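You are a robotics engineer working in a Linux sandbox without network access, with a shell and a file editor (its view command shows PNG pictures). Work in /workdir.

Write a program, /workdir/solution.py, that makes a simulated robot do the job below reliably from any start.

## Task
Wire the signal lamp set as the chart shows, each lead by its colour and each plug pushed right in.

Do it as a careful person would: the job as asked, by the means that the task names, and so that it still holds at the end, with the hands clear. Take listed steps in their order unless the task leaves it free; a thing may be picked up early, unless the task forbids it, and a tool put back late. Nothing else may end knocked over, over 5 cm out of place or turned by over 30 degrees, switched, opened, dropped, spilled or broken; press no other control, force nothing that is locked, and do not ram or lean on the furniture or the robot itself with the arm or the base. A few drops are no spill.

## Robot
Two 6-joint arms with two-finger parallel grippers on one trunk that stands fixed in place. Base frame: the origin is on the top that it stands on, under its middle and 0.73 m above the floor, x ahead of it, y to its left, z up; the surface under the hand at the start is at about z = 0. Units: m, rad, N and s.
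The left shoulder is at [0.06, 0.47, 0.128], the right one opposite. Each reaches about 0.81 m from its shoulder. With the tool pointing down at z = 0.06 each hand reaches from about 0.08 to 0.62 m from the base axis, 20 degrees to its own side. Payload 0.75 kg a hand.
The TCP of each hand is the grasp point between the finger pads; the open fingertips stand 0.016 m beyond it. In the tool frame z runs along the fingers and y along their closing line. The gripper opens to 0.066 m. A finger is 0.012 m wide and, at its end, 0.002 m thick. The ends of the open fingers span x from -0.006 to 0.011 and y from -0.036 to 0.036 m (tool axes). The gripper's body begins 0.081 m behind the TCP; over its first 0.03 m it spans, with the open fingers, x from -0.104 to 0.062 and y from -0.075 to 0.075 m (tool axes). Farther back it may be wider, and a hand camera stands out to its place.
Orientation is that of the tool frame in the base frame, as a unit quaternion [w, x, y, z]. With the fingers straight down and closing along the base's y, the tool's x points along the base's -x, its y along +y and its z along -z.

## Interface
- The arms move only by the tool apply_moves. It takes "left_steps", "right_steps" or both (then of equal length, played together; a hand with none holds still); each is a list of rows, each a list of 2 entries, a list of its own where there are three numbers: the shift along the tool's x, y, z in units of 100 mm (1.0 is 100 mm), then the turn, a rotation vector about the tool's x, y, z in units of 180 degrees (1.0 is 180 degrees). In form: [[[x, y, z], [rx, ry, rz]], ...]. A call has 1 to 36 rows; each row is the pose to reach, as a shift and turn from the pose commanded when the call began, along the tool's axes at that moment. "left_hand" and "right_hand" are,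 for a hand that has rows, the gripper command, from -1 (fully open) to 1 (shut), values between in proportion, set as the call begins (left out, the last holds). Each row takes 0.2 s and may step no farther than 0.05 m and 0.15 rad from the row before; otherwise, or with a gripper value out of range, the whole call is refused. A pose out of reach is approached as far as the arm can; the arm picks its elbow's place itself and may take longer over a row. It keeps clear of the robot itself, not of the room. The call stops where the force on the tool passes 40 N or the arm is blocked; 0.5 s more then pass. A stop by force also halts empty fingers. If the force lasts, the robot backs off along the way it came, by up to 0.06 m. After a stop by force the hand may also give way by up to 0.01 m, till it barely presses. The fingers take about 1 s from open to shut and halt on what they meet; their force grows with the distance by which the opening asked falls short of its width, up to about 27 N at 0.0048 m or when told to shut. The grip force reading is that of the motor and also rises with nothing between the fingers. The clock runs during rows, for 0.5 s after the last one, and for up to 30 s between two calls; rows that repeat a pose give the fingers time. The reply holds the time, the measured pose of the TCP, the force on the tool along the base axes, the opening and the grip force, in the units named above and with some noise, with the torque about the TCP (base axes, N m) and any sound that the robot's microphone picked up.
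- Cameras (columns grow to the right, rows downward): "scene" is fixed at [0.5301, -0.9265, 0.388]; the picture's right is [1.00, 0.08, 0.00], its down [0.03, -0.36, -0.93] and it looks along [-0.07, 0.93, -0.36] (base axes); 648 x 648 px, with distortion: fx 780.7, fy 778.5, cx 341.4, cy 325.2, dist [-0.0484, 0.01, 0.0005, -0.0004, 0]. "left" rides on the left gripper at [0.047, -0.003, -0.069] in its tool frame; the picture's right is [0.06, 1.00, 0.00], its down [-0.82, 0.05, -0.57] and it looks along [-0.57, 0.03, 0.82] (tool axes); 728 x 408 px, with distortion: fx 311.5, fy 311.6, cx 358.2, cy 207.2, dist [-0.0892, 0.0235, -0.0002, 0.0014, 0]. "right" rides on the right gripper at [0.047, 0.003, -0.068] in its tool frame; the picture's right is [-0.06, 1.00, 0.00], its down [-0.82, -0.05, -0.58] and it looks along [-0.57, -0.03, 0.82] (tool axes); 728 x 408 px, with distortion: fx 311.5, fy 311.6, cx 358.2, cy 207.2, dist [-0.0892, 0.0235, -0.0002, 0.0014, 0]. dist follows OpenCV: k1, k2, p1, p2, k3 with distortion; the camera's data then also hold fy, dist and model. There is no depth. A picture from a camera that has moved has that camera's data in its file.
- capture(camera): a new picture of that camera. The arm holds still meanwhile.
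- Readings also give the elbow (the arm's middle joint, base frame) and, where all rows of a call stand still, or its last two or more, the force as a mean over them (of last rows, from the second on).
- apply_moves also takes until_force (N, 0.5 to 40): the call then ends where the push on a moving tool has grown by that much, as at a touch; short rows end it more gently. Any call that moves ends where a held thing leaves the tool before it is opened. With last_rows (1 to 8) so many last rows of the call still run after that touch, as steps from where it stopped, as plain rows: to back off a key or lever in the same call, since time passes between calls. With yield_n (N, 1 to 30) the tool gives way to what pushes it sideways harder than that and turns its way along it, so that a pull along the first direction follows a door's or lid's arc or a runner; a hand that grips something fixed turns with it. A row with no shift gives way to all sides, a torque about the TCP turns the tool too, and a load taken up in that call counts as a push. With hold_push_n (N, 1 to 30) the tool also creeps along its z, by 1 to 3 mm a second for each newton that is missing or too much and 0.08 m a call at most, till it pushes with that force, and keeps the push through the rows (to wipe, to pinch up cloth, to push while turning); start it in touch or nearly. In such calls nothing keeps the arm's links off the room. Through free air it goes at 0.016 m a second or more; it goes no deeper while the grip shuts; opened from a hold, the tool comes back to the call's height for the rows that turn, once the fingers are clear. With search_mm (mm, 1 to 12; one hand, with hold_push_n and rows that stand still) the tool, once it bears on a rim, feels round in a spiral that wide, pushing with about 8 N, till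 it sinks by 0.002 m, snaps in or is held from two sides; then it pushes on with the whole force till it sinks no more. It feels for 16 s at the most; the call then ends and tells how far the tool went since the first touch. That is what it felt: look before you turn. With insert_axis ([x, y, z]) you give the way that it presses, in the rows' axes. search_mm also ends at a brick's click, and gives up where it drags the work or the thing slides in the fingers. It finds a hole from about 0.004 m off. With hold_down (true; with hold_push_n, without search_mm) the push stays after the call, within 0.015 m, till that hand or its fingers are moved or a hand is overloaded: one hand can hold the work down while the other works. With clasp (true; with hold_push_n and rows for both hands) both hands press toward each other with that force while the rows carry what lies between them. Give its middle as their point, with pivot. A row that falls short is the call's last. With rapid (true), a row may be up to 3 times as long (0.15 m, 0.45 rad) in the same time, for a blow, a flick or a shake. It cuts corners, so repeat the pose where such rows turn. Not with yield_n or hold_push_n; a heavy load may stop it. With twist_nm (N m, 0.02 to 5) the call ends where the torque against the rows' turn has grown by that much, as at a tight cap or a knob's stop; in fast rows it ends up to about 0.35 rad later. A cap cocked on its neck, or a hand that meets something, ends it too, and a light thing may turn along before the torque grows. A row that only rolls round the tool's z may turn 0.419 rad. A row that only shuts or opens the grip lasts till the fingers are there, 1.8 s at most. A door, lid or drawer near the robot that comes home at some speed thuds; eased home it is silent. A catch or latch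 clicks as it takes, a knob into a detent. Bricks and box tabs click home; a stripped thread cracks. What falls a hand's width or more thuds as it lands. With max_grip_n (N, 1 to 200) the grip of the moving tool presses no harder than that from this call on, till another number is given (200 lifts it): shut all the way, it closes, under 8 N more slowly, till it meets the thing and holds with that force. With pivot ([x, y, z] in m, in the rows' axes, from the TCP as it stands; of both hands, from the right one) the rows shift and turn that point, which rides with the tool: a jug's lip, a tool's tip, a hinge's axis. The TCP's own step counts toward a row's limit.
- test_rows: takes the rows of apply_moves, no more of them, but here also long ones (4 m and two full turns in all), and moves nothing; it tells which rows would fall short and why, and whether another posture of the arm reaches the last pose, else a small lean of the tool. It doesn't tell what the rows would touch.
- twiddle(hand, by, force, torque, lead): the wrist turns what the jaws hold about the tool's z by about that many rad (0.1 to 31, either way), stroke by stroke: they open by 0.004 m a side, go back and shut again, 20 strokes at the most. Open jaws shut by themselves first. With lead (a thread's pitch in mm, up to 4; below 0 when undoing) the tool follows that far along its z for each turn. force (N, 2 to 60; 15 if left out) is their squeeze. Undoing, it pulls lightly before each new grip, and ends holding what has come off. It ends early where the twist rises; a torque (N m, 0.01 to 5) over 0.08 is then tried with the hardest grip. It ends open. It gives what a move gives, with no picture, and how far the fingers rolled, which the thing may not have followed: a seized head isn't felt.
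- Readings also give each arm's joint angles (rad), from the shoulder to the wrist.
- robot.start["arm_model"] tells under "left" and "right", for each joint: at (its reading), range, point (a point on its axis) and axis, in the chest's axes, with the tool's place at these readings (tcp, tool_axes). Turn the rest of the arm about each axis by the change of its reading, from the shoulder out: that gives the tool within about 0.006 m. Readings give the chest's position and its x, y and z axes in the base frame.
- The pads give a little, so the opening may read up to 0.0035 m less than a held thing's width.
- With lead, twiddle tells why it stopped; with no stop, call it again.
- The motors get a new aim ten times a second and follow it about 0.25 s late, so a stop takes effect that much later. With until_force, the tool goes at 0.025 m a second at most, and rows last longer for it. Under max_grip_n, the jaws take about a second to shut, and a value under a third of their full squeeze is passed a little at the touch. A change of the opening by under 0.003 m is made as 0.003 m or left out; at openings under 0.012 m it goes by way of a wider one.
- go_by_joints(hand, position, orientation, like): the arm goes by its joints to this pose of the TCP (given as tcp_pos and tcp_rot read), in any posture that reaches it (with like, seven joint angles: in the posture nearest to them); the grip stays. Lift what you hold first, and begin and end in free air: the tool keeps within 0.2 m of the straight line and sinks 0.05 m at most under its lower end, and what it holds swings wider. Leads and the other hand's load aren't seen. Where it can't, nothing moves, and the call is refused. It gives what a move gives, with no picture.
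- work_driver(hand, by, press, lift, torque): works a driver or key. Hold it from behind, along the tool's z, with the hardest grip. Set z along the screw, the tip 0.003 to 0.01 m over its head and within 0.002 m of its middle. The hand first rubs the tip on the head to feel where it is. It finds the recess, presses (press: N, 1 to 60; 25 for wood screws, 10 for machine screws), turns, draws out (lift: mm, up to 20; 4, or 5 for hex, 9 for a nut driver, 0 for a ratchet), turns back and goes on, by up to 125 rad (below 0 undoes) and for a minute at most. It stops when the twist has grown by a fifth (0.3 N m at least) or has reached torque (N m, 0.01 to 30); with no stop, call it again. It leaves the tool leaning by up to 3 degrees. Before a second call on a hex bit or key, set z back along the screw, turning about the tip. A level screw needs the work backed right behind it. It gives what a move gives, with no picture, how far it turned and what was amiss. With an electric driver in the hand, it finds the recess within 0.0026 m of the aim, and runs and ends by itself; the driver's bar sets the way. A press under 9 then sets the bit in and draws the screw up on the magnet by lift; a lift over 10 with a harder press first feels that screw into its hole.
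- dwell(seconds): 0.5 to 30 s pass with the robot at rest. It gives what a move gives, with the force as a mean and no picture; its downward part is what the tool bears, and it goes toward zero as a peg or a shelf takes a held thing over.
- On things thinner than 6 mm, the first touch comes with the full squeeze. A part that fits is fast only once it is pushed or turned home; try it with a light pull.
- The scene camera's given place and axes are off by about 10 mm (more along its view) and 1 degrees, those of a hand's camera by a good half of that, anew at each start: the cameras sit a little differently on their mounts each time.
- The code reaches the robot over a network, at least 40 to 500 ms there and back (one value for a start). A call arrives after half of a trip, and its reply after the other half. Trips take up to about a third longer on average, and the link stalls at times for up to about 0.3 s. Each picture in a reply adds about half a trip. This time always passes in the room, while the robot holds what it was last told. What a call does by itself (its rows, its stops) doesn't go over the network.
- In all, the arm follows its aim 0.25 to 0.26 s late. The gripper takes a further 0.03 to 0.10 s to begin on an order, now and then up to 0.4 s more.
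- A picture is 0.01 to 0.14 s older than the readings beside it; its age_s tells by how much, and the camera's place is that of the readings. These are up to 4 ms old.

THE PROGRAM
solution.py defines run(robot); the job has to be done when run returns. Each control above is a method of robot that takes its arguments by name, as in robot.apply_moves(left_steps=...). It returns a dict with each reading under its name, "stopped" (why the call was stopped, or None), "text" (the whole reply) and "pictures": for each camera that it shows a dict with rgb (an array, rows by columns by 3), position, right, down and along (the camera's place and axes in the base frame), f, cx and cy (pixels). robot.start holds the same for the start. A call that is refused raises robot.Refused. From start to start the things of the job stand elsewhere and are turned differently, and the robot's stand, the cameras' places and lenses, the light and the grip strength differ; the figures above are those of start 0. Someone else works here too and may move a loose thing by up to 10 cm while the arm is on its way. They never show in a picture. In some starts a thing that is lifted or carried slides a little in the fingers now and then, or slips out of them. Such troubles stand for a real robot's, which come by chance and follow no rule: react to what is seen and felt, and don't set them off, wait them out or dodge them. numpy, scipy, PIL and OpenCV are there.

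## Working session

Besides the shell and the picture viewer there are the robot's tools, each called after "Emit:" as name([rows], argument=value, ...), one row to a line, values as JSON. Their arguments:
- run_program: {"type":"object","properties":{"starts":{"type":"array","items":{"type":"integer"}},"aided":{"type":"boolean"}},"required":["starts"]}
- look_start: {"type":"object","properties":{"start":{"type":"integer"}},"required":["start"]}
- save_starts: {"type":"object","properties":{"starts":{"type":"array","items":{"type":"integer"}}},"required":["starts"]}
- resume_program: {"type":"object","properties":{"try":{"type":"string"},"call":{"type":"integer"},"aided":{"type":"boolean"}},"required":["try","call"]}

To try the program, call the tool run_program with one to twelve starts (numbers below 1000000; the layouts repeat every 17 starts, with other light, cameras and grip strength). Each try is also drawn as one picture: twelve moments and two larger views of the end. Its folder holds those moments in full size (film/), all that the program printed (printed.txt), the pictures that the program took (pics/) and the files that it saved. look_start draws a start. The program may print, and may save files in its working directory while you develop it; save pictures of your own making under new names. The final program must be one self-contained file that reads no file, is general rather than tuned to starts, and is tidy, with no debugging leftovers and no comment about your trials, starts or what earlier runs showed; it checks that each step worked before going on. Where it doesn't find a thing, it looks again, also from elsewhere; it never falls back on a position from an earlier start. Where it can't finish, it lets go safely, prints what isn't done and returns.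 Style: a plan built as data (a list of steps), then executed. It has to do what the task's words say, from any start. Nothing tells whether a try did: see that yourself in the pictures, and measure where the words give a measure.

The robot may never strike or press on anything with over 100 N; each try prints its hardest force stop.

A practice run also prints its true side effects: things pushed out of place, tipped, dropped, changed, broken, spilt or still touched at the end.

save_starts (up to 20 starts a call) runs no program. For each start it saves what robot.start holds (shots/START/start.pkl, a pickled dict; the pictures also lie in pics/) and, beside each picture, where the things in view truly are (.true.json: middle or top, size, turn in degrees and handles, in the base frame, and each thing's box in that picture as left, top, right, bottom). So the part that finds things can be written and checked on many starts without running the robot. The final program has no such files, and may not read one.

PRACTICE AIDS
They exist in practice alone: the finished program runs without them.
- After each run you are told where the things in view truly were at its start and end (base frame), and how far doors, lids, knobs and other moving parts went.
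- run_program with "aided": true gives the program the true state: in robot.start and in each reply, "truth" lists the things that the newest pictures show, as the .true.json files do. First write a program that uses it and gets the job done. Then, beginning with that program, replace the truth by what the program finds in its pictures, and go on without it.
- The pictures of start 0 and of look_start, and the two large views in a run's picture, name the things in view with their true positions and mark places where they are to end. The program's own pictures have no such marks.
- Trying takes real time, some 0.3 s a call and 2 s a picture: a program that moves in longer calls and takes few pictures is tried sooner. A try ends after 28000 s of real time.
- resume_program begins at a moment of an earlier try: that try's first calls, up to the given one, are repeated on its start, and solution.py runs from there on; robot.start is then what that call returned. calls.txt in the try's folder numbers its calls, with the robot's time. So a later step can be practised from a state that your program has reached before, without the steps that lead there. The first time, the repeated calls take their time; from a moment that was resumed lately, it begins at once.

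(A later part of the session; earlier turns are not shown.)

```bash
cd /workdir && cat src/f_job.py | head -520
```

```text
# ------------------------------------------------------------------ the job

FRONT, REAR = 0.0225, 0.04      # how far from its tip a plug is held to pass it on, and to plug it in
SLEEVE = 0.055                  # and to push it home, bearing on the end of its body
STANDING = 0.0115               # how deep its pin is in before that
LANE = [0.05, 0.22], [0.16, 0.21]       # along the row of sockets, how far ahead the plugs are carried
UPRIGHT = 30                    # the fingers' angle to a plug that is ready to go in
STEEPEST = 78                   # the most from which it can be swung there; else it is laid down and taken anew
ASIDE, NARROW = 0.032, 0.023    # openings round a plug
CORD = 0.36
SOCKET_NAMES = ("LAMP IN", "LAMP OUT", "BATTERY -", "BATTERY +", "BUZZER IN", "BUZZER OUT", "KEY IN", "KEY OUT")


def across(heading):
    """The closing line of a hand that leans toward a heading with its camera below."""
    return aim(heading, 0)[:, 1]


def second_hold(first):
    """How another hand can take a plug that is held in this way, clear of the first one's fingers, or None."""
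    options = []
    outward = unit(np.cross([0, 1, 0], FINGER[4] - FINGER[3]))
    for back, shallow in grid(np.arange(0, 0.0041, 0.001), [0, 0.001, 0.002]):
        held = gripped(REAR + back, UPRIGHT, 0.0005 - shallow)
        gap = np.min((carry(holding(first, [0, -1, 0], held), FINGER[2:4]) - FINGER[3]) @ outward)
        if gap > 0.0045:
            options.append((back + 2 * shallow + 3 * max(0.0075 - gap, 0), held))
    return cheapest(options)


class Job:
    def __init__(self, robot):
        self.robot = robot
        self.hands = [Hand(robot, "left"), Hand(robot, "right")]
        self.bench = Bench(self.hands)
        self.wiring = None                                  # each socket's colour
        self.lying = {colour: [] for colour in COLOURS}     # loose plugs, as last seen
        self.home = set()                                   # sockets whose plug has snapped in
        self.mistaken = []                                  # places where a plug seemed to lie, but didn't
        self.scene_frame = None                             # the scene camera's true pose
        self.carried = None                                 # the colour of the plug picked up last
        self.troubled = False                               # whether the last step broke off

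    def other(self, hand):
        return self.hands[1 - self.hands.index(hand)]

    def holder(self):
        return next((hand for hand in self.hands if hand.held), None)

    def park(self, hand):
        rest = pose([0.42, 0.42 * hand.sign, 0.22], aim(0, 10))
        if np.linalg.norm(hand.tool[:3, 3] - rest[:3, 3]) > 0.04:
            hand.travel(rest)

    # --- looking round

    def viewpoint(self, hand, point, distance):
        """A pose from which the hand's camera sees a point beside its fingertips, or None."""
        options = []
        toward = heading_of(point - hand.linkage.shoulder)
        sight = hand.mount[:3, 3] + distance * unit([-0.25, 0, 1])
        for heading, tilt in grid([0, toward], np.arange(-10, 41, 5)):
            tool = put(sight, point, aim(heading, tilt))
            options.append((abs(tilt) + 0.1 * abs(heading) + self.bench.strain(hand, tool, OPEN), tool))
        return cheapest(options)

    def overlook(self, hand):
        """Looks for the set from above, as far as a held plug's cord allows. Tells whether it was found."""
        self.park(self.other(hand))
        for x, y, tilt in ((0.39, 0.16, 8), (0.44, 0.14, 18), (0.36, 0.2, -2), (0.42, 0.05, 22), (0.48, 0.2, 0)):
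            tool = hand.linkage.drawn_in(pose([x, y * hand.sign, 0.24], aim(-10 * hand.sign, tilt)))
            if not hand.held or self.tether(self.carried, tool[:3, 3]) < 10:
                hand.travel(tool)
                view = hand.look(learn_mount=hand.width > 0.06)
                if self.bench.observe(hand, view, widely=True) and not self.bench.shifted:
                    return True
        return False

    def find_set(self):
        for hand in self.hands:
            self.park(hand)
        for hand in self.hands:
            if not self.overlook(hand):
                raise Trouble(f"the {hand.side} hand's camera does not find the set")
            for y, z, heading, tilt in ((0.2, 0.15, 85, 10), (0.13, 0.13, 50, 28)):
                place = carry(self.bench.set, [0.06, y * hand.sign, z])
                hand.travel(hand.linkage.drawn_in(pose(place, aim(-heading * hand.sign, tilt))))
                self.bench.observe(hand, hand.look(learn_mount=True))
            self.park(hand)
        self.bench.shifted = False

    def follow_set(self):
        """Finds the set anew if it may have been moved. A plug that hinders this is laid down."""
        if self.bench.shifted and not any(map(self.overlook, [self.holder()] if self.holder() else self.hands)):
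            self.put_down()
            raise Trouble("the set is out of sight")

    def scene(self):
        """A view of the scene camera, whose pose is put right by the set.

        Notes if the set has been moved far. While a plug is held, a lesser shift is left to the hand's close looks.
        """
        bench = self.bench
        view = View(self.robot.capture(camera="scene")["pictures"]["scene"], self.scene_frame)
        here = find_face(view, SET_FACE, slid(bench.set, span(0.01, 0.005), span(0.01, 0.005), [0]))
        best = find_face(view, SET_FACE, slid(bench.set, span(0.11, 0.01), span(0.125, 0.0125), span(0.21, 0.07)))
        if best and self.scene_frame is None:
            self.scene_frame = view.frame = bench.set @ inverse(best.frame) @ view.frame
        elif best:
            far = np.abs(carry(best.frame - bench.set, SOCKETS)).max() > 0.03
            bench.shifted = far and best.hits > (here.hits + 30 if here else 0) or bench.shifted and not self.holder()
        return view

    def chart_views(self):
        yield self.scene()
        yield View(self.robot.start["pictures"]["scene"], self.scene_frame)
        for x, y, z, heading, tilt in ((0.42, 0.22, 0.22, 130, 75), (0.48, 0.28, 0.16, 110, 75), (0.42, 0.28, 0.28, 110, 60)):
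            for hand in self.hands:
                hand.move(pose([x, y * hand.sign, z], aim(-heading * hand.sign, tilt)))
                view = hand.look()
                self.park(hand)
                yield view

    def read_chart(self):
        """Reads each socket's colour off the chart, from as many views as that takes."""
        behind = self.bench.set @ pose([-0.16, 0, 0])
        frames = slid(behind, span(0.12, 0.015), span(0.27, 0.015), span(0.35, 0.07))
        dots = [None] * len(SOCKETS)
        for view in self.chart_views():
            sighting = find_face(view, CHART_FACE, frames, tries=6)
            if sighting:
                dots = [new or old for new, old in zip(read_dots(view, sighting.frame), dots)]
            if all(dots.count(colour) == 2 for colour in COLOURS):
                self.wiring, self.bench.chart = dots, sighting.frame
                return
        raise Trouble("the chart could not be read")

    def lying_about(self, view, find, colour, radius):
        """What a finder sees of a lead, lying on the board or on the set; the clearest first."""
        for index in self.bench.filled:
            hide_plug(view, self.bench.seated(index))
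        for x, y, half_x, half_y, top in BLOCKS[:4]:
            view.hide(carry(self.bench.set, grid([x - half_x, x + half_x], [y - half_y, y + half_y], [SET_Z, top])))
        found = []
        for top in (BOARD_Z, SET_Z):
            for part in find(view, colour, top + radius):
                place = carry(inverse(self.bench.set), part.middle)
                on_set, off_board = outside(place, [[0, 0]], SET_HALF) < 0, outside(place, [BOARD_MIDDLE], BOARD_HALF)
                mistakes = sum(np.linalg.norm(part.middle - other) < 0.02 for other in self.mistaken)
                part.score -= 0.08 * on_set + 0.1 * (off_board > 0) + 0.15 * mistakes
                if on_set == (top == SET_Z) and off_board < 0.12 and place[0] < 0.3:
                    found.append(part)
        return sorted(found, key=lambda part: -part.score)

    def loose_plugs(self, view, colour):
        loose = 2 - list(self.bench.filled.values()).count(colour)
        return self.lying_about(view, find_plugs, colour, BODY_RADIUS)[:loose] if loose else []

    def board_views(self, likely):
        """Views of the board from above, of some likely places first."""
        rest = [carry(self.bench.set, [x, y * side, BOARD_Z])
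                for x, y in ((0.14, 0.3), (0.13, 0.09), (0.0, 0.3), (0.02, 0.1)) for side in (1, -1)]
        for place in likely + rest:
            hand = self.hands[int(place[1] < 0)]
            tool = self.viewpoint(hand, place, 0.27)
            if tool is not None:
                self.park(self.other(hand))
                hand.travel(tool, width=OPEN)
                view = hand.look()
                self.bench.observe(hand, view)
                yield view

    def seek(self, colour):
        """Looks over the board, where the lead was last seen first, till a loose plug shows."""
        view, before = self.scene(), self.lying[colour]
        self.follow_set()
        self.lying = {each: self.loose_plugs(view, each) for each in COLOURS}
        best = []
        for number, view in enumerate(self.board_views([plug.middle for plug in self.lying[colour] + before])):
            best = max(self.loose_plugs(view, colour), best, key=lambda plugs: plugs[0].score if plugs else 0)
            if best and best[0].score > 0.72 - 0.03 * number:
                break
        self.lying[colour] = [plug for plug in best if plug.score > max(best[0].score - 0.2, 0.45)]

    # --- choosing poses

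    def plugging(self, hand, socket, held):
        """The cost and closing line with which a hand best pushes a held plug into a socket."""
        options = []
        for heading in np.arange(20, 96, 7.5):
            line = self.bench.set[:3, :3] @ across(-heading * hand.sign)
            home, over = (holding(self.bench.seated(socket, gap), line, held) for gap in (-PIN, 0.02))
            cost = self.bench.strain(hand, home, 0.02, socket) + self.bench.strain(hand, over, 0.012, socket)
            hidden = socket + hand.sign in self.bench.filled or socket + 2 * hand.sign in self.bench.filled
            options.append((cost + 0.1 * abs(heading - 57) + 0.6 * hidden * max(heading - 50, 0), line))
        return min(options, key=lambda option: option[0])

    def suits(self, hand, socket):
        """Whether a hand gets at a socket with ease, or at least as well as the other."""
        own, others = (self.plugging(each, socket, gripped(REAR, UPRIGHT))[0] for each in (hand, self.other(hand)))
        return own <= max(others, 8)

    def picking(self, hand, plug, from_tip, wish):
        """The cost and pose with which a hand best takes a lying plug, near a wished angle."""
        options = []
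        for angle, lean, skew in grid(np.arange(55, 116, 5), span(24, 8), span(16, 8)):
            axis = turn(np.radians(skew) * UP) @ unit(plug.axis * LEVEL)
            line = turn(np.radians(lean) * axis) @ np.cross(axis, UP)
            taken = Plug(plug.at(from_tip) + (from_tip - BODY_MIDDLE) * axis, axis)
            options.append((0.4 * abs(angle - wish) + 0.025 * lean ** 2 + 0.06 * skew ** 2,
                            holding(taken, line, gripped(from_tip, angle))))
        return thriftiest(options, lambda tool: self.bench.strain(hand, tool, ASIDE))

    def tether(self, colour, point):
        """A cost for taking a plug to a point while the lead's other end is plugged in."""
        spans = [np.linalg.norm(self.bench.seated(index).at(PLUG_END) - point)
                 for index, filled in self.bench.filled.items() if filled == colour]
        return 0.01 * max(1000 * (max(spans, default=0) - 0.68 * CORD), 0) ** 2

    def stretch(self, hand, colour):
        """A cost for working a lead's loose plug over to a hand's own side of the board."""
        return self.tether(colour, carry(self.bench.set, [0.16, 0.2 * hand.sign, BOARD_Z]))

    # --- the steps for one plug

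    def check_grip(self, hand, colour):
        """Looks at the plug in the fingers and at the set. Tells whether the set was seen."""
        view = hand.look()
        hand.held = hand.find_held(view, colour)
        return self.bench.observe(hand, view)

    def straddle(self, hand, tool, ground):
        """Comes down round a lying thing till the fingertips are on the ground."""
        hand.move(pose(0.02 * UP) @ tool, step=0.012)
        hand.settle(PAD, carry(tool, PAD) + 0.012 * UP, 0.002, tries=2)
        lowest = carry(tool, gripper_hull(NARROW)[:4])[:, 2].min()
        hand.move(pose((ground - lowest) * UP) @ tool, step=0.005, width=NARROW, touching=True)
        hand.shove(PAD, carry(tool, PAD), 3)

    def fetch(self, colour, socket):
        """Takes a lead lightly by its cord and draws it out onto the open board."""
        bench, likely = self.bench, [plug.middle for plug in self.lying[colour]]
        end = (likely + [bench.socket(socket)])[0]
        for view in self.board_views(likely):
            options = []
            for piece in self.lying_about(view, find_cords, colour, CORD_RADIUS)[:20]:
                for hand in self.hands:
                    outward = piece.middle - hand.linkage.shoulder
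                    cost = 400 * abs(np.linalg.norm(piece.middle - end) - 0.06) - 60 * piece.score + self.stretch(hand, colour)
                    if np.linalg.norm(outward) < 0.74:
                        options.append((cost, (hand, Plug(piece.middle, piece.axis * np.sign(piece.axis @ outward)))))
            choice = thriftiest(options, lambda choice: self.picking(*choice, BODY_MIDDLE, 70)[0])[1]
            if choice is not None:
                break
        else:
            raise Trouble(f"no part of the {colour} lead can be taken")
        hand, piece = choice
        self.mistaken.append(piece.middle)
        tool = self.picking(hand, piece, BODY_MIDDLE, 70)[1]
        self.park(self.other(hand))
        hand.travel(hand.raised(tool, piece.middle[2] + 0.05), width=ASIDE)
        self.straddle(hand, tool, piece.middle[2] - CORD_RADIUS)
        hand.grip(0.008)
        hand.shove(PAD, carry(tool, PAD), 4)
        hand.grip(0, force=2.5)
        taken, end = carry(inverse(bench.set), [piece.middle, end])
        way = ([0.16, 0.28 * hand.sign, 0] - end) * LEVEL
        goal = np.clip(taken + unit(way) * np.clip(np.linalg.norm(way), 0.1, 0.18), [0.12, -0.38, 0], [0.22, 0.38, 1])
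        if hand.width > 0.001:
            hand.move(hand.raised(hand.tool, taken[2] + 0.025),
                      hand.leaned(put(PAD, carry(bench.set, goal + 0.025 * UP), tool[:3, :3])), step=0.012)
        hand.grip(ASIDE)
        hand.move(hand.raised(hand.tool, 0.12))

    def choose_plug(self, colour, socket):
        """The hand, plug and hold for a socket. A plug that is hidden or lies badly is drawn out first."""
        for most in (50, 70, 100, 200):
            self.seek(colour)
            options = []
            for hand in self.hands:
                suits = self.suits(hand, socket)
                from_tip, wish, extra = (REAR, 55, 0) if suits else (FRONT, 80, 25)
                for plug in self.lying[colour]:
                    cost, tool = self.picking(hand, plug, from_tip, wish)
                    if cost < most and suits and plug.moved(inverse(tool)).angle > STEEPEST:
                        cost += self.stretch(hand, colour)
                    if cost < most:
                        nearness = 300 * np.linalg.norm(plug.middle - self.bench.socket(socket))
                        options.append((cost + extra + nearness, (hand, plug, from_tip, tool)))
            if options:
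                return cheapest(options)
            self.fetch(colour, socket)
        raise Trouble(f"no hand can take the {colour} plug")

    def pick(self, colour, socket):
        if self.carried != colour:
            self.put_down()
        if self.holder() or socket in self.bench.filled:
            return
        self.carried = colour
        hand, plug, from_tip, tool = self.choose_plug(colour, socket)
        self.park(self.other(hand))
        hand.travel(hand.linkage.drawn_in(pose(0.02 * UP) @ tool @ pose([0, 0, -0.04])), width=ASIDE)
        seen = find_again(hand.look(), colour, plug)
        if seen is None:
            self.mistaken.append(plug.middle)
            raise Trouble(f"the {colour} plug is not where it was seen")
        self.lying[colour].remove(plug)
        tool, plug = pose(seen.at(from_tip) - plug.at(from_tip)) @ tool, seen
        self.straddle(hand, tool, plug.middle[2] - BODY_RADIUS)
        hand.grip(0)
        if not hand.has_body:
            hand.grip(ASIDE)
            raise Trouble(f"the fingers missed the {colour} plug")
        hand.held = gripped(from_tip, plug.moved(inverse(hand.tool)).angle)
        hand.move(hand.raised(hand.tool, plug.middle[2] + 0.07))
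        self.check_grip(hand, colour)

    def free_spot(self, hand, colour, poses):
        """The best place and heading on the board for a hand to work at; poses gives what it needs."""
        options = []
        here = carry(hand.tool, PAD)
        for x, y in grid(np.arange(0.11, 0.24, 0.03), np.arange(0.08, 0.41, 0.04) * hand.sign):
            spot = carry(self.bench.set, [x, y, BOARD_Z])
            crowd = min((np.linalg.norm(plug.middle - spot) for plugs in self.lying.values() for plug in plugs), default=1)
            cost = 30 * np.linalg.norm(spot - here) + 1000 * max(0.055 - crowd, 0) + self.tether(colour, spot + 0.1 * UP)
            options += [(cost + 0.05 * abs(heading - 60) + 0.01 * min(heading, 0) ** 2, (spot, -heading * hand.sign))
                        for heading in range(-75, 106, 15)]
        choice = thriftiest(options, lambda choice: sum(self.bench.strain(hand, tool, 0.02) for tool in poses(*choice)))[1]
        if choice is None:
            raise Trouble("there is no free place on the board")
        return poses(*choice)

    def swing(self, hand, colour):
        """Stands the plug on its pin and swings the hand round it, holding it lightly, till it is upright."""
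        def poses(spot, heading):
            axis = aim(heading, np.clip(64 - hand.held.angle, -6, 4))[:, 2]
            return [holding(Plug(spot - BODY_MIDDLE * axis, axis), across(heading), held)
                    for held in (hand.held, gripped(hand.held.from_tip(PAD), UPRIGHT))]

        tool = self.free_spot(hand, colour, poses)[0]
        hand.travel(pose(0.025 * UP) @ tool, height=0.12)
        hand.move(pose(0.002 * UP) @ tool, step=0.008)
        hand.bear_down(4, [hand.command] * 8, width=0, max_grip_n=10)
        way, third = np.sign(hand.held.angle - UPRIGHT), abs(hand.held.angle - UPRIGHT) / 3 + 2
        for last in (False, False, True):
            if last:
                hand.held = hand.find_held(hand.look(), colour)
                third = np.clip(way * (hand.held.angle - UPRIGHT), 0, third + 2)
            first = hand.command
            hand.bear_down(5, [nudge([0, 0, 0, *first[:3, 1] * angle], carry(first, PAD)) @ first
                               for angle in np.linspace(0, np.radians(way * third), 7)[1:]])
            hand.held = gripped(hand.held.from_tip(PAD) - 0.0007, hand.held.angle - way * third, hand.held.depth)
        hand.grip(0)
        hand.move(hand.raised(hand.tool, 0.09))
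        self.check_grip(hand, colour)

    def lay_down(self, hand, colour):
        def poses(spot, heading):
            lying = Plug(spot + (BODY_RADIUS + 0.004) * UP, aim(heading, 90)[:, 2])
            return [holding(lying, -across(heading), gripped(BODY_MIDDLE, np.clip(hand.held.angle, 55, 110)))]

        tool = self.free_spot(hand, colour, poses)[0]
        lowest = min(carry(tool, hand.held.at(place))[2] for place in (0, PLUG_END))
        tool[2, 3] += max(BOARD_Z + 0.006 - lowest, 0)
        hand.travel(pose(0.025 * UP) @ tool)
        hand.move(tool, step=0.006, touching=True)
        self.lying[colour].append(hand.held.moved(hand.tool))
        hand.let_go(ASIDE)
        hand.move(hand.raised(hand.tool, 0.1))

    def bring(self, hand, colour, tool):
        """Carries a plug along the front of the board, which keeps its cord ahead of the sockets."""
        first, last = (carry(inverse(self.bench.set) @ each, PAD)[1] for each in (hand.tool, tool))
        stops = [hand.raised(hand.tool, 0.1)]
        for share in np.linspace(0, 1, int(abs(first - last) / 0.08) + 1, endpoint=False):
            y = first + share * (last - first)
            place = carry(self.bench.set, [np.interp(abs(y), *LANE), y, 0.12])
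            between = hand.linkage.between(hand.tool, tool, share)
            q = hand.linkage.joints(hand.leaned(put(PAD, place, between[:3, :3])))
            if self.tether(colour, place) < 1:
                stops.append(hand.linkage.tool([*q[:5], hand.linkage.joints(between)[5]]))
        hand.move(*(stop for stop in stops if hand.slack(stop) > 0), tool)

    def meeting(self, giver, taker, colour, socket, wanted):
        """The giver's pose for a handover ahead of the set, the taker coming from the plug's other side."""
        options = []
        ahead = carry(self.bench.set, SOCKETS[socket] + [0.11, 0, 0.07])
        for x, y, z, heading, tilt, lean in grid(np.arange(0.42, 0.61, 0.02), span(0.12, 0.03), [0.12, 0.15, 0.18],
                                                 [75, 90, 105], [35, 45, 55], [0, 15, 30]):
            place = np.array([x, y, z])
            cost = (np.abs(place - ahead) @ [150, 40, 50] + 0.1 * abs(tilt - 40) + 0.1 * lean
                    + self.tether(colour, place + 0.02 * UP))
            options.append((cost, put(PAD, place, turn([0, -np.radians(lean), 0]) @ aim(-heading * taker.sign, tilt))))

        def giving(taking):
            return holding(wanted.moved(taking), -taking[:3, 1], giver.held)

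        def strain(taking):
            backed = giving(taking) @ pose([0, 0, -0.045])
            return self.bench.strain(taker, taking, 0.045) + max(self.bench.strain(giver, giving(taking), 0.04),
                                                                 self.bench.strain(giver, backed, 0.04))

        taking = thriftiest(options, strain)[1]
        return None if taking is None else giving(taking)

    def hand_over(self, giver, taker, colour, socket):
        """Passes the plug to the other hand. Tells whether that could be done."""
        def taking(back):
            return holding(giver.held.moved(giver.tool), -giver.tool[:3, 1], wanted) @ pose([0, 0, -back])

        wanted = second_hold(giver.held)
        giving = wanted and self.meeting(giver, taker, colour, socket, wanted)
        if giving is None:
            return False
        self.park(taker)
        self.bring(giver, colour, giving)
        way = [taker.linkage.drawn_in(taking(0.12))]
        for _ in range(2):
            self.check_grip(giver, colour)
            wanted = second_hold(giver.held) or wanted
            taker.move(*way, taking(0.04), width=0.045)
            self.bench.observe(taker, taker.look())
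            taker.move(taking(0.008), step=0.012)
            taker.settle(PAD, carry(taking(0), PAD), 0.0017, tries=4)
            taker.grip(0)
            if taker.has_body:
                break
            taker.grip(0.045)
            way = []
        else:
            taker.move(taker.linkage.drawn_in(taking(0.12)))
            self.park(taker)
            return False
        passed = giver.held.moved(inverse(taker.tool) @ giver.tool)
        taker.held = gripped(passed.from_tip(PAD), passed.angle)
        giver.let_go(0.04)
        backed = giver.tool @ pose([0, 0, -0.04])
        giver.move(backed, giver.raised(backed @ pose([0, 0, -0.06]), 0.17))
        self.park(giver)
        self.check_grip(taker, colour)
        return True

    def make_upright(self, colour, socket):
        """Gets the plug into the hand that is to plug it in, held by its rear and nearly along the fingers."""
        if socket in self.bench.filled:
            return
        for attempt in range(7):
            hand = self.holder()
            suits = self.suits(hand, socket)
            usable = suits and 0.027 < hand.held.from_tip(PAD) < 0.048 and 0 < hand.held.angle < STEEPEST
            cost = self.plugging(hand, socket, hand.held)[0]
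            if usable and (hand.held.angle > UPRIGHT + 11 + attempt or hand.held.angle < UPRIGHT - 2 and cost > 40):
                self.swing(hand, colour)
            elif usable and np.isfinite(cost):
                return
            elif suits or not self.hand_over(hand, self.other(hand), colour, socket):
                self.lay_down(hand, colour)
                self.pick(colour, socket)
        raise Trouble("the plug sits badly in the fingers")

    def slant(self, hand, socket):
        """The way from a socket along which a hand comes in, so that no joint has to turn back against its friction."""
        inward = unit((hand.linkage.shoulder - self.bench.socket(socket)) * LEVEL)
        return UP + 0.35 * inward + 0.35 * hand.sign * np.cross(inward, UP)

    def hover(self, hand, colour, socket, line, heights):
        """Comes down toward the socket, looking at each height. Gives the colours of cords across the pin."""
        bench, slant = self.bench, self.slant(hand, socket)
        for height in heights:
            hand.move(pose(height * slant) @ holding(bench.seated(socket, 0.002), line, hand.held), step=0.01)
            view = hand.look()
            hand.held = hand.find_held(view, colour)
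            if not bench.observe(hand, view):
                self.scene()
            if bench.shifted:
                raise Trouble("the set is not where it was")
        frame = hand.tool @ hand.held.frame([0, 1, 0])
        return [each for each in {colour, *bench.filled.values()} if cord_across_pin(view, each, frame, bench.socket(socket))]

    def enter(self, hand, colour, socket):
        """Lowers the pin into the socket's mouth. Tells whether it went in."""
        tip, mouth = hand.held.at(0), self.bench.socket(socket)
        hand.shift(tip, mouth + 0.002 * UP + 0.004 * self.slant(hand, socket))
        hand.settle(tip, mouth + 0.002 * UP, 0.0012, tries=2)
        if np.linalg.norm(carry(hand.tool, tip) - mouth) > 0.009:
            raise Trouble("the way to the socket is blocked")
        for push in (2, 2, 4, 6):
            if carry(hand.tool, tip)[2] > SET_Z - 0.0035:
                hand.shove(tip, mouth, push)
        view = hand.look()
        seen = carry(hand.tool, hand.find_held(view, colour).at(0))
        self.bench.observe(hand, view)
        return carry(hand.tool, tip)[2] < SET_Z - 0.0025 and np.linalg.norm((seen - mouth) * LEVEL) < 0.005

    def draw_out(self, hand, socket):
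        """Lifts the pin straight off the socket's mouth. Tells whether it came free."""
        tip, mouth = hand.held.at(0), self.bench.socket(socket)
        for pull in (2, 3, 5, 7):
            if carry(hand.tool, tip)[2] < SET_Z - 0.001:
                hand.shove(tip, mouth, -pull)
        if carry(hand.tool, tip)[2] < SET_Z - 0.002:
            return False
        hand.shift(tip, mouth + 0.012 * UP)
        return True

    def press_in(self, hand, socket, pushes):
        """Pushes the plug down, harder each time, till it snaps or the fingers slide; seats it and lets go."""
        from_tip = hand.held.from_tip(PAD)
        point = hand.held.at(from_tip)
        outward = unit((self.bench.socket(socket) - hand.linkage.shoulder) * LEVEL)
        for push, sway in zip(pushes, (0, 0, 0, 0, -1, 1, 0, -1.5, 1.5, 0)):
            hand.shove(point, self.bench.socket(socket) + 0.001 * sway * outward, push)
            if hand.snapped or carry(hand.tool, point)[2] < self.bench.seated(socket).at(from_tip)[2] - 0.003:
                break
        if hand.snapped:
            self.home.add(socket)
            hand.shove(point, self.bench.socket(socket), min(push + 5, 31))
```

```bash
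cd /workdir && sed -n 520,700p src/f_job.py; cat src/e_bench.py
```

```text
            hand.shove(point, self.bench.socket(socket), min(push + 5, 31))
        hand.let_up()
        hand.let_go(0.02)
        self.bench.loosen(0.001)

    def plug_in(self, colour, socket):
        """Comes in low from the front and puts the plug in far enough for it to stand.

        Where its own cord crosses the pin, the plug is lifted out over it and comes down behind it.
        Another cord is pushed back with the pin, which is then lifted out of its bight.
        """
        hand, bench = self.holder(), self.bench
        if socket in bench.filled:
            return
        self.park(self.other(hand))
        self.scene()
        self.follow_set()
        line = self.plugging(hand, socket, hand.held)[1]

        def over(ahead, gap):
            return hand.leaned(pose(ahead * bench.set[:3, 0]) @ holding(bench.seated(socket, gap), line, hand.held))

        self.bring(hand, colour, over(0.08, 0.02))
        hand.snapped = False
        heights, lifts = (0.018, 0.009), [0.08, 0.1, 0.08, 0.06]
        for _ in range(10):
            cords = self.hover(hand, colour, socket, line, heights)
            if cords and lifts:
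                lift, heights = lifts.pop(0), (0.018, 0.009)
                way = ([(0, lift), (-0.02, lift), (-0.02, 0.025)] if colour in cords
                       else [(-0.018, 0.012), (-0.012, lift / 2), (0, lift / 2)])
                hand.move(*(over(*stop) for stop in way), step=0.015)
            elif not self.enter(hand, colour, socket) and self.draw_out(hand, socket):
                heights = (0.009,)
            else:
                break
        else:
            raise Trouble("the pin did not find the socket")
        bench.filled[socket] = colour
        self.press_in(hand, socket, (7, 9, 11, 13))
        if socket in self.home:
            self.leave(hand)

    def push_home(self, colour, socket):
        """Takes the standing plug by its sleeve, which bears a harder push than its smooth body does."""
        bench = self.bench
        if socket in self.home:
            return
        if socket not in bench.filled:
            raise Trouble("no plug stands in the socket")
        sleeve = bench.seated(socket, -STANDING).at(SLEEVE)
        hand = min(self.hands, key=lambda hand: np.linalg.norm(carry(hand.tool, PAD) - sleeve))
        if np.linalg.norm(carry(hand.tool, PAD) - sleeve) > 0.05:
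            hand = self.return_to(colour, socket)
        hand.settle(PAD, bench.seated(socket, -STANDING).at(SLEEVE), 0.002, tries=2)
        hand.grip(0)
        if hand.width < 0.003:
            raise Trouble("the fingers missed the standing plug")
        hand.held = bench.seated(socket, -STANDING).moved(inverse(hand.tool))
        self.press_in(hand, socket, (13, 17, 20, 23, 24, 25, 27, 27, 27, 30))
        self.leave(hand)
        if socket not in self.home:
            raise Trouble("the plug did not snap home")

    def leave(self, hand):
        hand.move(hand.tool @ pose([0, 0, -0.06]))
        self.park(hand)

    def return_to(self, colour, socket):
        """Brings a hand back to a socket where a plug was left standing, and makes sure that it does."""
        bench, held = self.bench, gripped(SLEEVE, UPRIGHT)
        hand = min(self.hands, key=lambda hand: self.plugging(hand, socket, held)[0])
        line = self.plugging(hand, socket, held)[1]

        def taking(back):
            return holding(bench.seated(socket, -STANDING), line, held) @ pose([0, 0, -back])

        self.put_down()
        self.park(self.other(hand))
        hand.travel(taking(0.03), width=ASIDE)
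        view = hand.look()
        if not stands(view, colour, bench.socket(socket)):
            del bench.filled[socket]
            self.home.discard(socket)
            raise Trouble(f"the {colour} plug does not stand in {SOCKET_NAMES[socket]}")
        bench.observe(hand, view)
        if socket not in self.home:
            hand.move(taking(0.008), step=0.008, width=0.02)
            hand.snapped = False
        return hand

    def inspect(self):
        """Makes sure that each plug still stands in its socket; one that doesn't show from above is looked at closely."""
        self.put_down()
        view = next(self.board_views([carry(self.bench.set, SOCKETS.mean(axis=0))]))
        for socket, colour in list(self.bench.filled.items()):
            if not stands(view, colour, self.bench.socket(socket)):
                self.return_to(colour, socket)

    def recover(self):
        """After trouble: lifts the hands and opens the empty ones. The set may have been moved."""
        self.troubled, self.bench.shifted = False, True
        for hand in self.hands:
            if hand.held and any(np.linalg.norm(hand.held.moved(hand.tool).at(0) - self.bench.seated(socket).at(0)) < PIN
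                                 for socket in self.bench.filled):
                hand.held = None
            if not hand.held and hand.width < 0.02:
                hand.grip(0.024)
            hand.move(hand.raised(hand.tool, 0.12))

    def put_down(self):
        if self.holder():
            self.lay_down(self.holder(), self.carried)

    def stand_clear(self):
        for hand in self.hands:
            if hand.held:
                hand.let_go(ASIDE)
            self.park(hand)


# ----------------------------------------------------------------- the plan

Step = namedtuple("Step", "aim actions arguments tries")

SURVEY = [Step("find the set and read the chart", ["find_set", "read_chart"], (), 3)]
CLEAR_UP = [Step("lay down what is still held", ["put_down"], (), 3),
            Step("take the hands away", ["stand_clear"], (), 3)]


def wiring_plan(wiring):
    """Lead by lead and from the middle of the row outward; a long lead comes last, outer end first."""
    leads = [sorted((socket for socket, each in enumerate(wiring) if each == colour), key=lambda s: abs(s - 3.5))
             for colour in COLOURS]
    long = [lead for lead in leads if np.ptp(lead) > 4]
    plan = []
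    for lead in [lead for lead in leads if lead not in long] + [lead[::-1] for lead in long]:
        for socket in lead:
            colour, name = wiring[socket], SOCKET_NAMES[socket]
            plan += [Step(f"put a {colour} plug into {name}", ["pick", "make_upright", "plug_in"], (colour, socket), 5),
                     Step(f"push the {colour} plug in {name} right in", ["push_home"], (colour, socket), 1)]
    return plan + [Step("see that all plugs have stayed in", ["inspect"], (), 1)]


def execute(job, step):
    """Carries out a step, beginning it anew after trouble. Tells whether it was done."""
    for _ in range(step.tries):
        try:
            if job.troubled:
                job.recover()
            for action in step.actions:
                getattr(job, action)(*step.arguments)
            return True
        except Exception as trouble:
            print(f"Trying to {step.aim}: {trouble}")
            job.troubled = True
    return False


def work_through(job, plan, rounds=1):
    """Goes through a plan till each step is done; a step that is done already takes no action."""
    for _ in range(rounds):
        undone = [step for step in plan if not execute(job, step)]
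        if not undone:
            return True
    for step in undone:
        print(f"NOT DONE: {step.aim}")
    return False


def run(robot):
    job = Job(robot)
    done = work_through(job, SURVEY) and work_through(job, wiring_plan(job.wiring), rounds=4)
    work_through(job, CLEAR_UP)
    print("All plugs are in and have snapped home." if done else "NOT DONE: the set is not fully wired")


# ------------------------------------------------------- what is known so far

def gripper_hull(width):
    """Points on the gripper's outside (tool axes), the fingertips first."""
    half = width / 2
    corners = np.array([[-0.0016, half + 0.001, 0.016], [0.0084, half + 0.001, 0.016],
                        [-0.006, half + 0.007, 0.004], [0.011, half + 0.007, 0.004],
                        [-0.011, half + 0.014, -0.01], [0.014, half + 0.014, -0.01],
                        [-0.018, half + 0.024, -0.03], [0.018, half + 0.024, -0.03],
                        [-0.022, half + 0.036, -0.055], [0.022, half + 0.036, -0.055],
                        *grid([-0.035, 0.0, 0.035], [0.0, 0.025, 0.05, 0.075], [-0.081, -0.11]),
                        *grid([0.04, 0.062], [0.0, 0.02], [-0.066, -0.095]),
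                        *grid([-0.07, -0.104], [0.0, 0.022], [-0.094, -0.12]),
                        *grid([-0.035, 0.035], [0.035], [-0.15, -0.2, -0.23])])
    return np.stack([corners, corners * [1, -1, 1]], axis=1).reshape(-1, 3)


# Lamp, battery, buzzer and key, and the set's base: middle (x, y), half size (x, y) and top.
BLOCKS = np.array([[-0.035, -0.147, 0.025, 0.025, 0.089], [-0.035, -0.049, 0.025, 0.04, 0.078],
                   [-0.035, 0.049, 0.027, 0.027, 0.07], [-0.035, 0.147, 0.035, 0.045, 0.078],
                   [0.0, 0.0, *SET_HALF, SET_Z]])


class Bench:
    """Where the set and the chart stand and how the arms' readings are off, kept up by each look."""

    def __init__(self, hands):
        self.hands = hands
        self.state = np.zeros(15)       # the set's x, y and turn; each arm's joint offsets
        self.doubt = np.diag(np.r_[0.3, 0.3, 0.5, np.tile(np.radians([0.6, 0.6, 0.8, 2, 2, 2]), 2)] ** 2)
        self.set = self.chart = None
        self.shifted = False            # whether the set may have moved since its place was last made sure of
        self.filled = {}                # socket: colour

    def socket(self, index):
        return carry(self.set, SOCKETS[index])

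    def seated(self, index, gap=-PIN):
        """A plug upright over a socket, its tip a gap above it."""
        return Plug(self.socket(index) + (BODY_MIDDLE + gap) * UP, -UP)

    def loosen(self, by):
        """Allows for the set having slid by about so much."""
        self.doubt[:3, :3] += np.diag(np.array([by, by, 5 * by]) ** 2)

    def learn(self, hand, view, sighting):
        """A Kalman update from the set as one hand's camera saw it."""
        own = 3 + 6 * self.hands.index(hand) + np.arange(6)
        seen = hand.mount @ inverse(view.frame) @ sighting.frame
        pivot = carry(inverse(sighting.frame), sighting.pivot)

        def error(state):
            off = inverse(nudge([*state[:2], 0, 0, 0, state[2]])) @ hand.shifted(hand.read, state[own]) @ seen
            return np.r_[carry(off, pivot) - pivot, turn_of(off)]

        if self.set is None:
            self.state[:3] = *sighting.frame[:2, 3], np.radians(heading_of(sighting.frame[:3, 0]))
        now = error(self.state)
        slopes = np.column_stack([error(self.state + step) - now for step in np.eye(15) * 1e-5]) / 1e-5
        self.doubt[own, own] += np.radians([0.04, 0.06, 0.08, 0.1, 0.15, 0.1]) ** 2
        away = np.linalg.norm(sighting.pivot - view.frame[:3, 3])
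        noise = np.diag(np.repeat([0.003 * away, 0.008 + 0.3 / sighting.hits], 3) ** 2)
        if now @ np.linalg.solve(slopes @ self.doubt @ slopes.T + noise, now) > 40:
            self.loosen(np.linalg.norm(now[:2]) + abs(now[5]) / 5)
        gain = self.doubt @ slopes.T @ np.linalg.inv(slopes @ self.doubt @ slopes.T + noise)
        self.state -= gain @ now
        self.doubt -= gain @ slopes @ self.doubt
        self.set = nudge([*self.state[:2], 0, 0, 0, self.state[2]])
        for arm, offsets in zip(self.hands, self.state[3:].reshape(2, 6)):
            arm.offsets = offsets.copy()
        view.frame = hand.tool @ hand.mount

    def observe(self, hand, view, widely=False):
        """Looks for the set in a hand's view and learns from it. Tells whether it was there."""
        bare = copy(view)
        for index in self.filled:
            hide_plug(bare, self.seated(index))
        if hand.held:
            hide_plug(bare, hand.held.moved(hand.tool))
        if widely:
            frames = slid(pose([0.43, 0, 0]), span(0.16, 0.01), span(0.25, 0.0125), span(0.49, 0.07))
            sighting = find_face(bare, SET_FACE, frames, tries=6)
            if sighting and sighting.hits < max(100, 3 * sighting.misses):
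                sighting = None
        else:
            sighting = best_sighting([fit_face(bare, SET_FACE, self.set, 0.004)])
            if not sighting or sighting.hits < 4 * sighting.misses:
                frames = slid(self.set, span(0.005, 0.005), span(0.005, 0.005), [0])
                around = slid(self.set, span(0.024, 0.006), span(0.024, 0.006), span(0.07, 0.035))
                sighting = best_sighting([fit_face(bare, SET_FACE, frame, 0.006) for frame in frames]
                                         + [sighting, find_face(bare, SET_FACE, around)])
        if sighting:
            before = self.set
            self.learn(hand, view, sighting)
            moved = 0 if before is None else np.abs(carry(self.set - before, SOCKETS)).max()
            self.shifted = moved > 0.03 if widely else self.shifted or moved > 0.006
        return sighting is not None

    def clearance(self, hand, tool, width, socket=None):
        """The least gap from a hand in this pose to the set, its plugs, the board and the chart."""
        hull = carry(tool, gripper_hull(width))
        points = carry(inverse(self.set), hull)
        plugs = [[*SOCKETS[index, :2], 0.006, 0.006, SET_Z + 0.045] for index in self.filled if index != socket]
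        blocks = np.array([*BLOCKS, *plugs])
        beyond = np.dstack([np.abs(points[:, None, :2] - blocks[:, :2]) - blocks[:, 2:4],
                            points[:, None, 2] - blocks[:, 4]])
        gaps = [np.min(np.linalg.norm(np.maximum(beyond, 0), axis=2) + np.minimum(beyond.max(axis=2), 0)),
                points[12:, 2].min() - BOARD_Z]
        if self.chart is not None:
            elbow, wrist, _ = hand.linkage.links(hand.linkage.joints(tool))
            arm = np.vstack([np.linspace(hand.linkage.shoulder, elbow, 10), np.linspace(elbow, wrist, 10)])
            for part, thickness in ((hull, 0.01), (arm, 0.035)):
                on_sheet = carry(inverse(self.chart @ SHEET), part) + [SHEET_HALF[0], 0, 0]
                beyond = np.maximum(np.abs(on_sheet) - [*SHEET_HALF, 0], 0)
                gaps.append(np.linalg.norm(beyond, axis=1).min() - thickness)
        return min(gaps)

    def strain(self, hand, tool, width, socket=None):
        """A cost for a pose that is near the arm's limits or near things; infinite if it can't be."""
        slack = hand.slack(tool)
        gap = self.clearance(hand, tool, width, socket) if slack > 0 else 0
        if gap <= 0:
            return np.inf
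        elbow = np.degrees(hand.linkage.joints(tool)[2])
        return np.maximum([10 - slack, 16 - 1000 * gap, 40 - elbow], 0) ** 2 @ [0.15, 0.15, 0.07]
```

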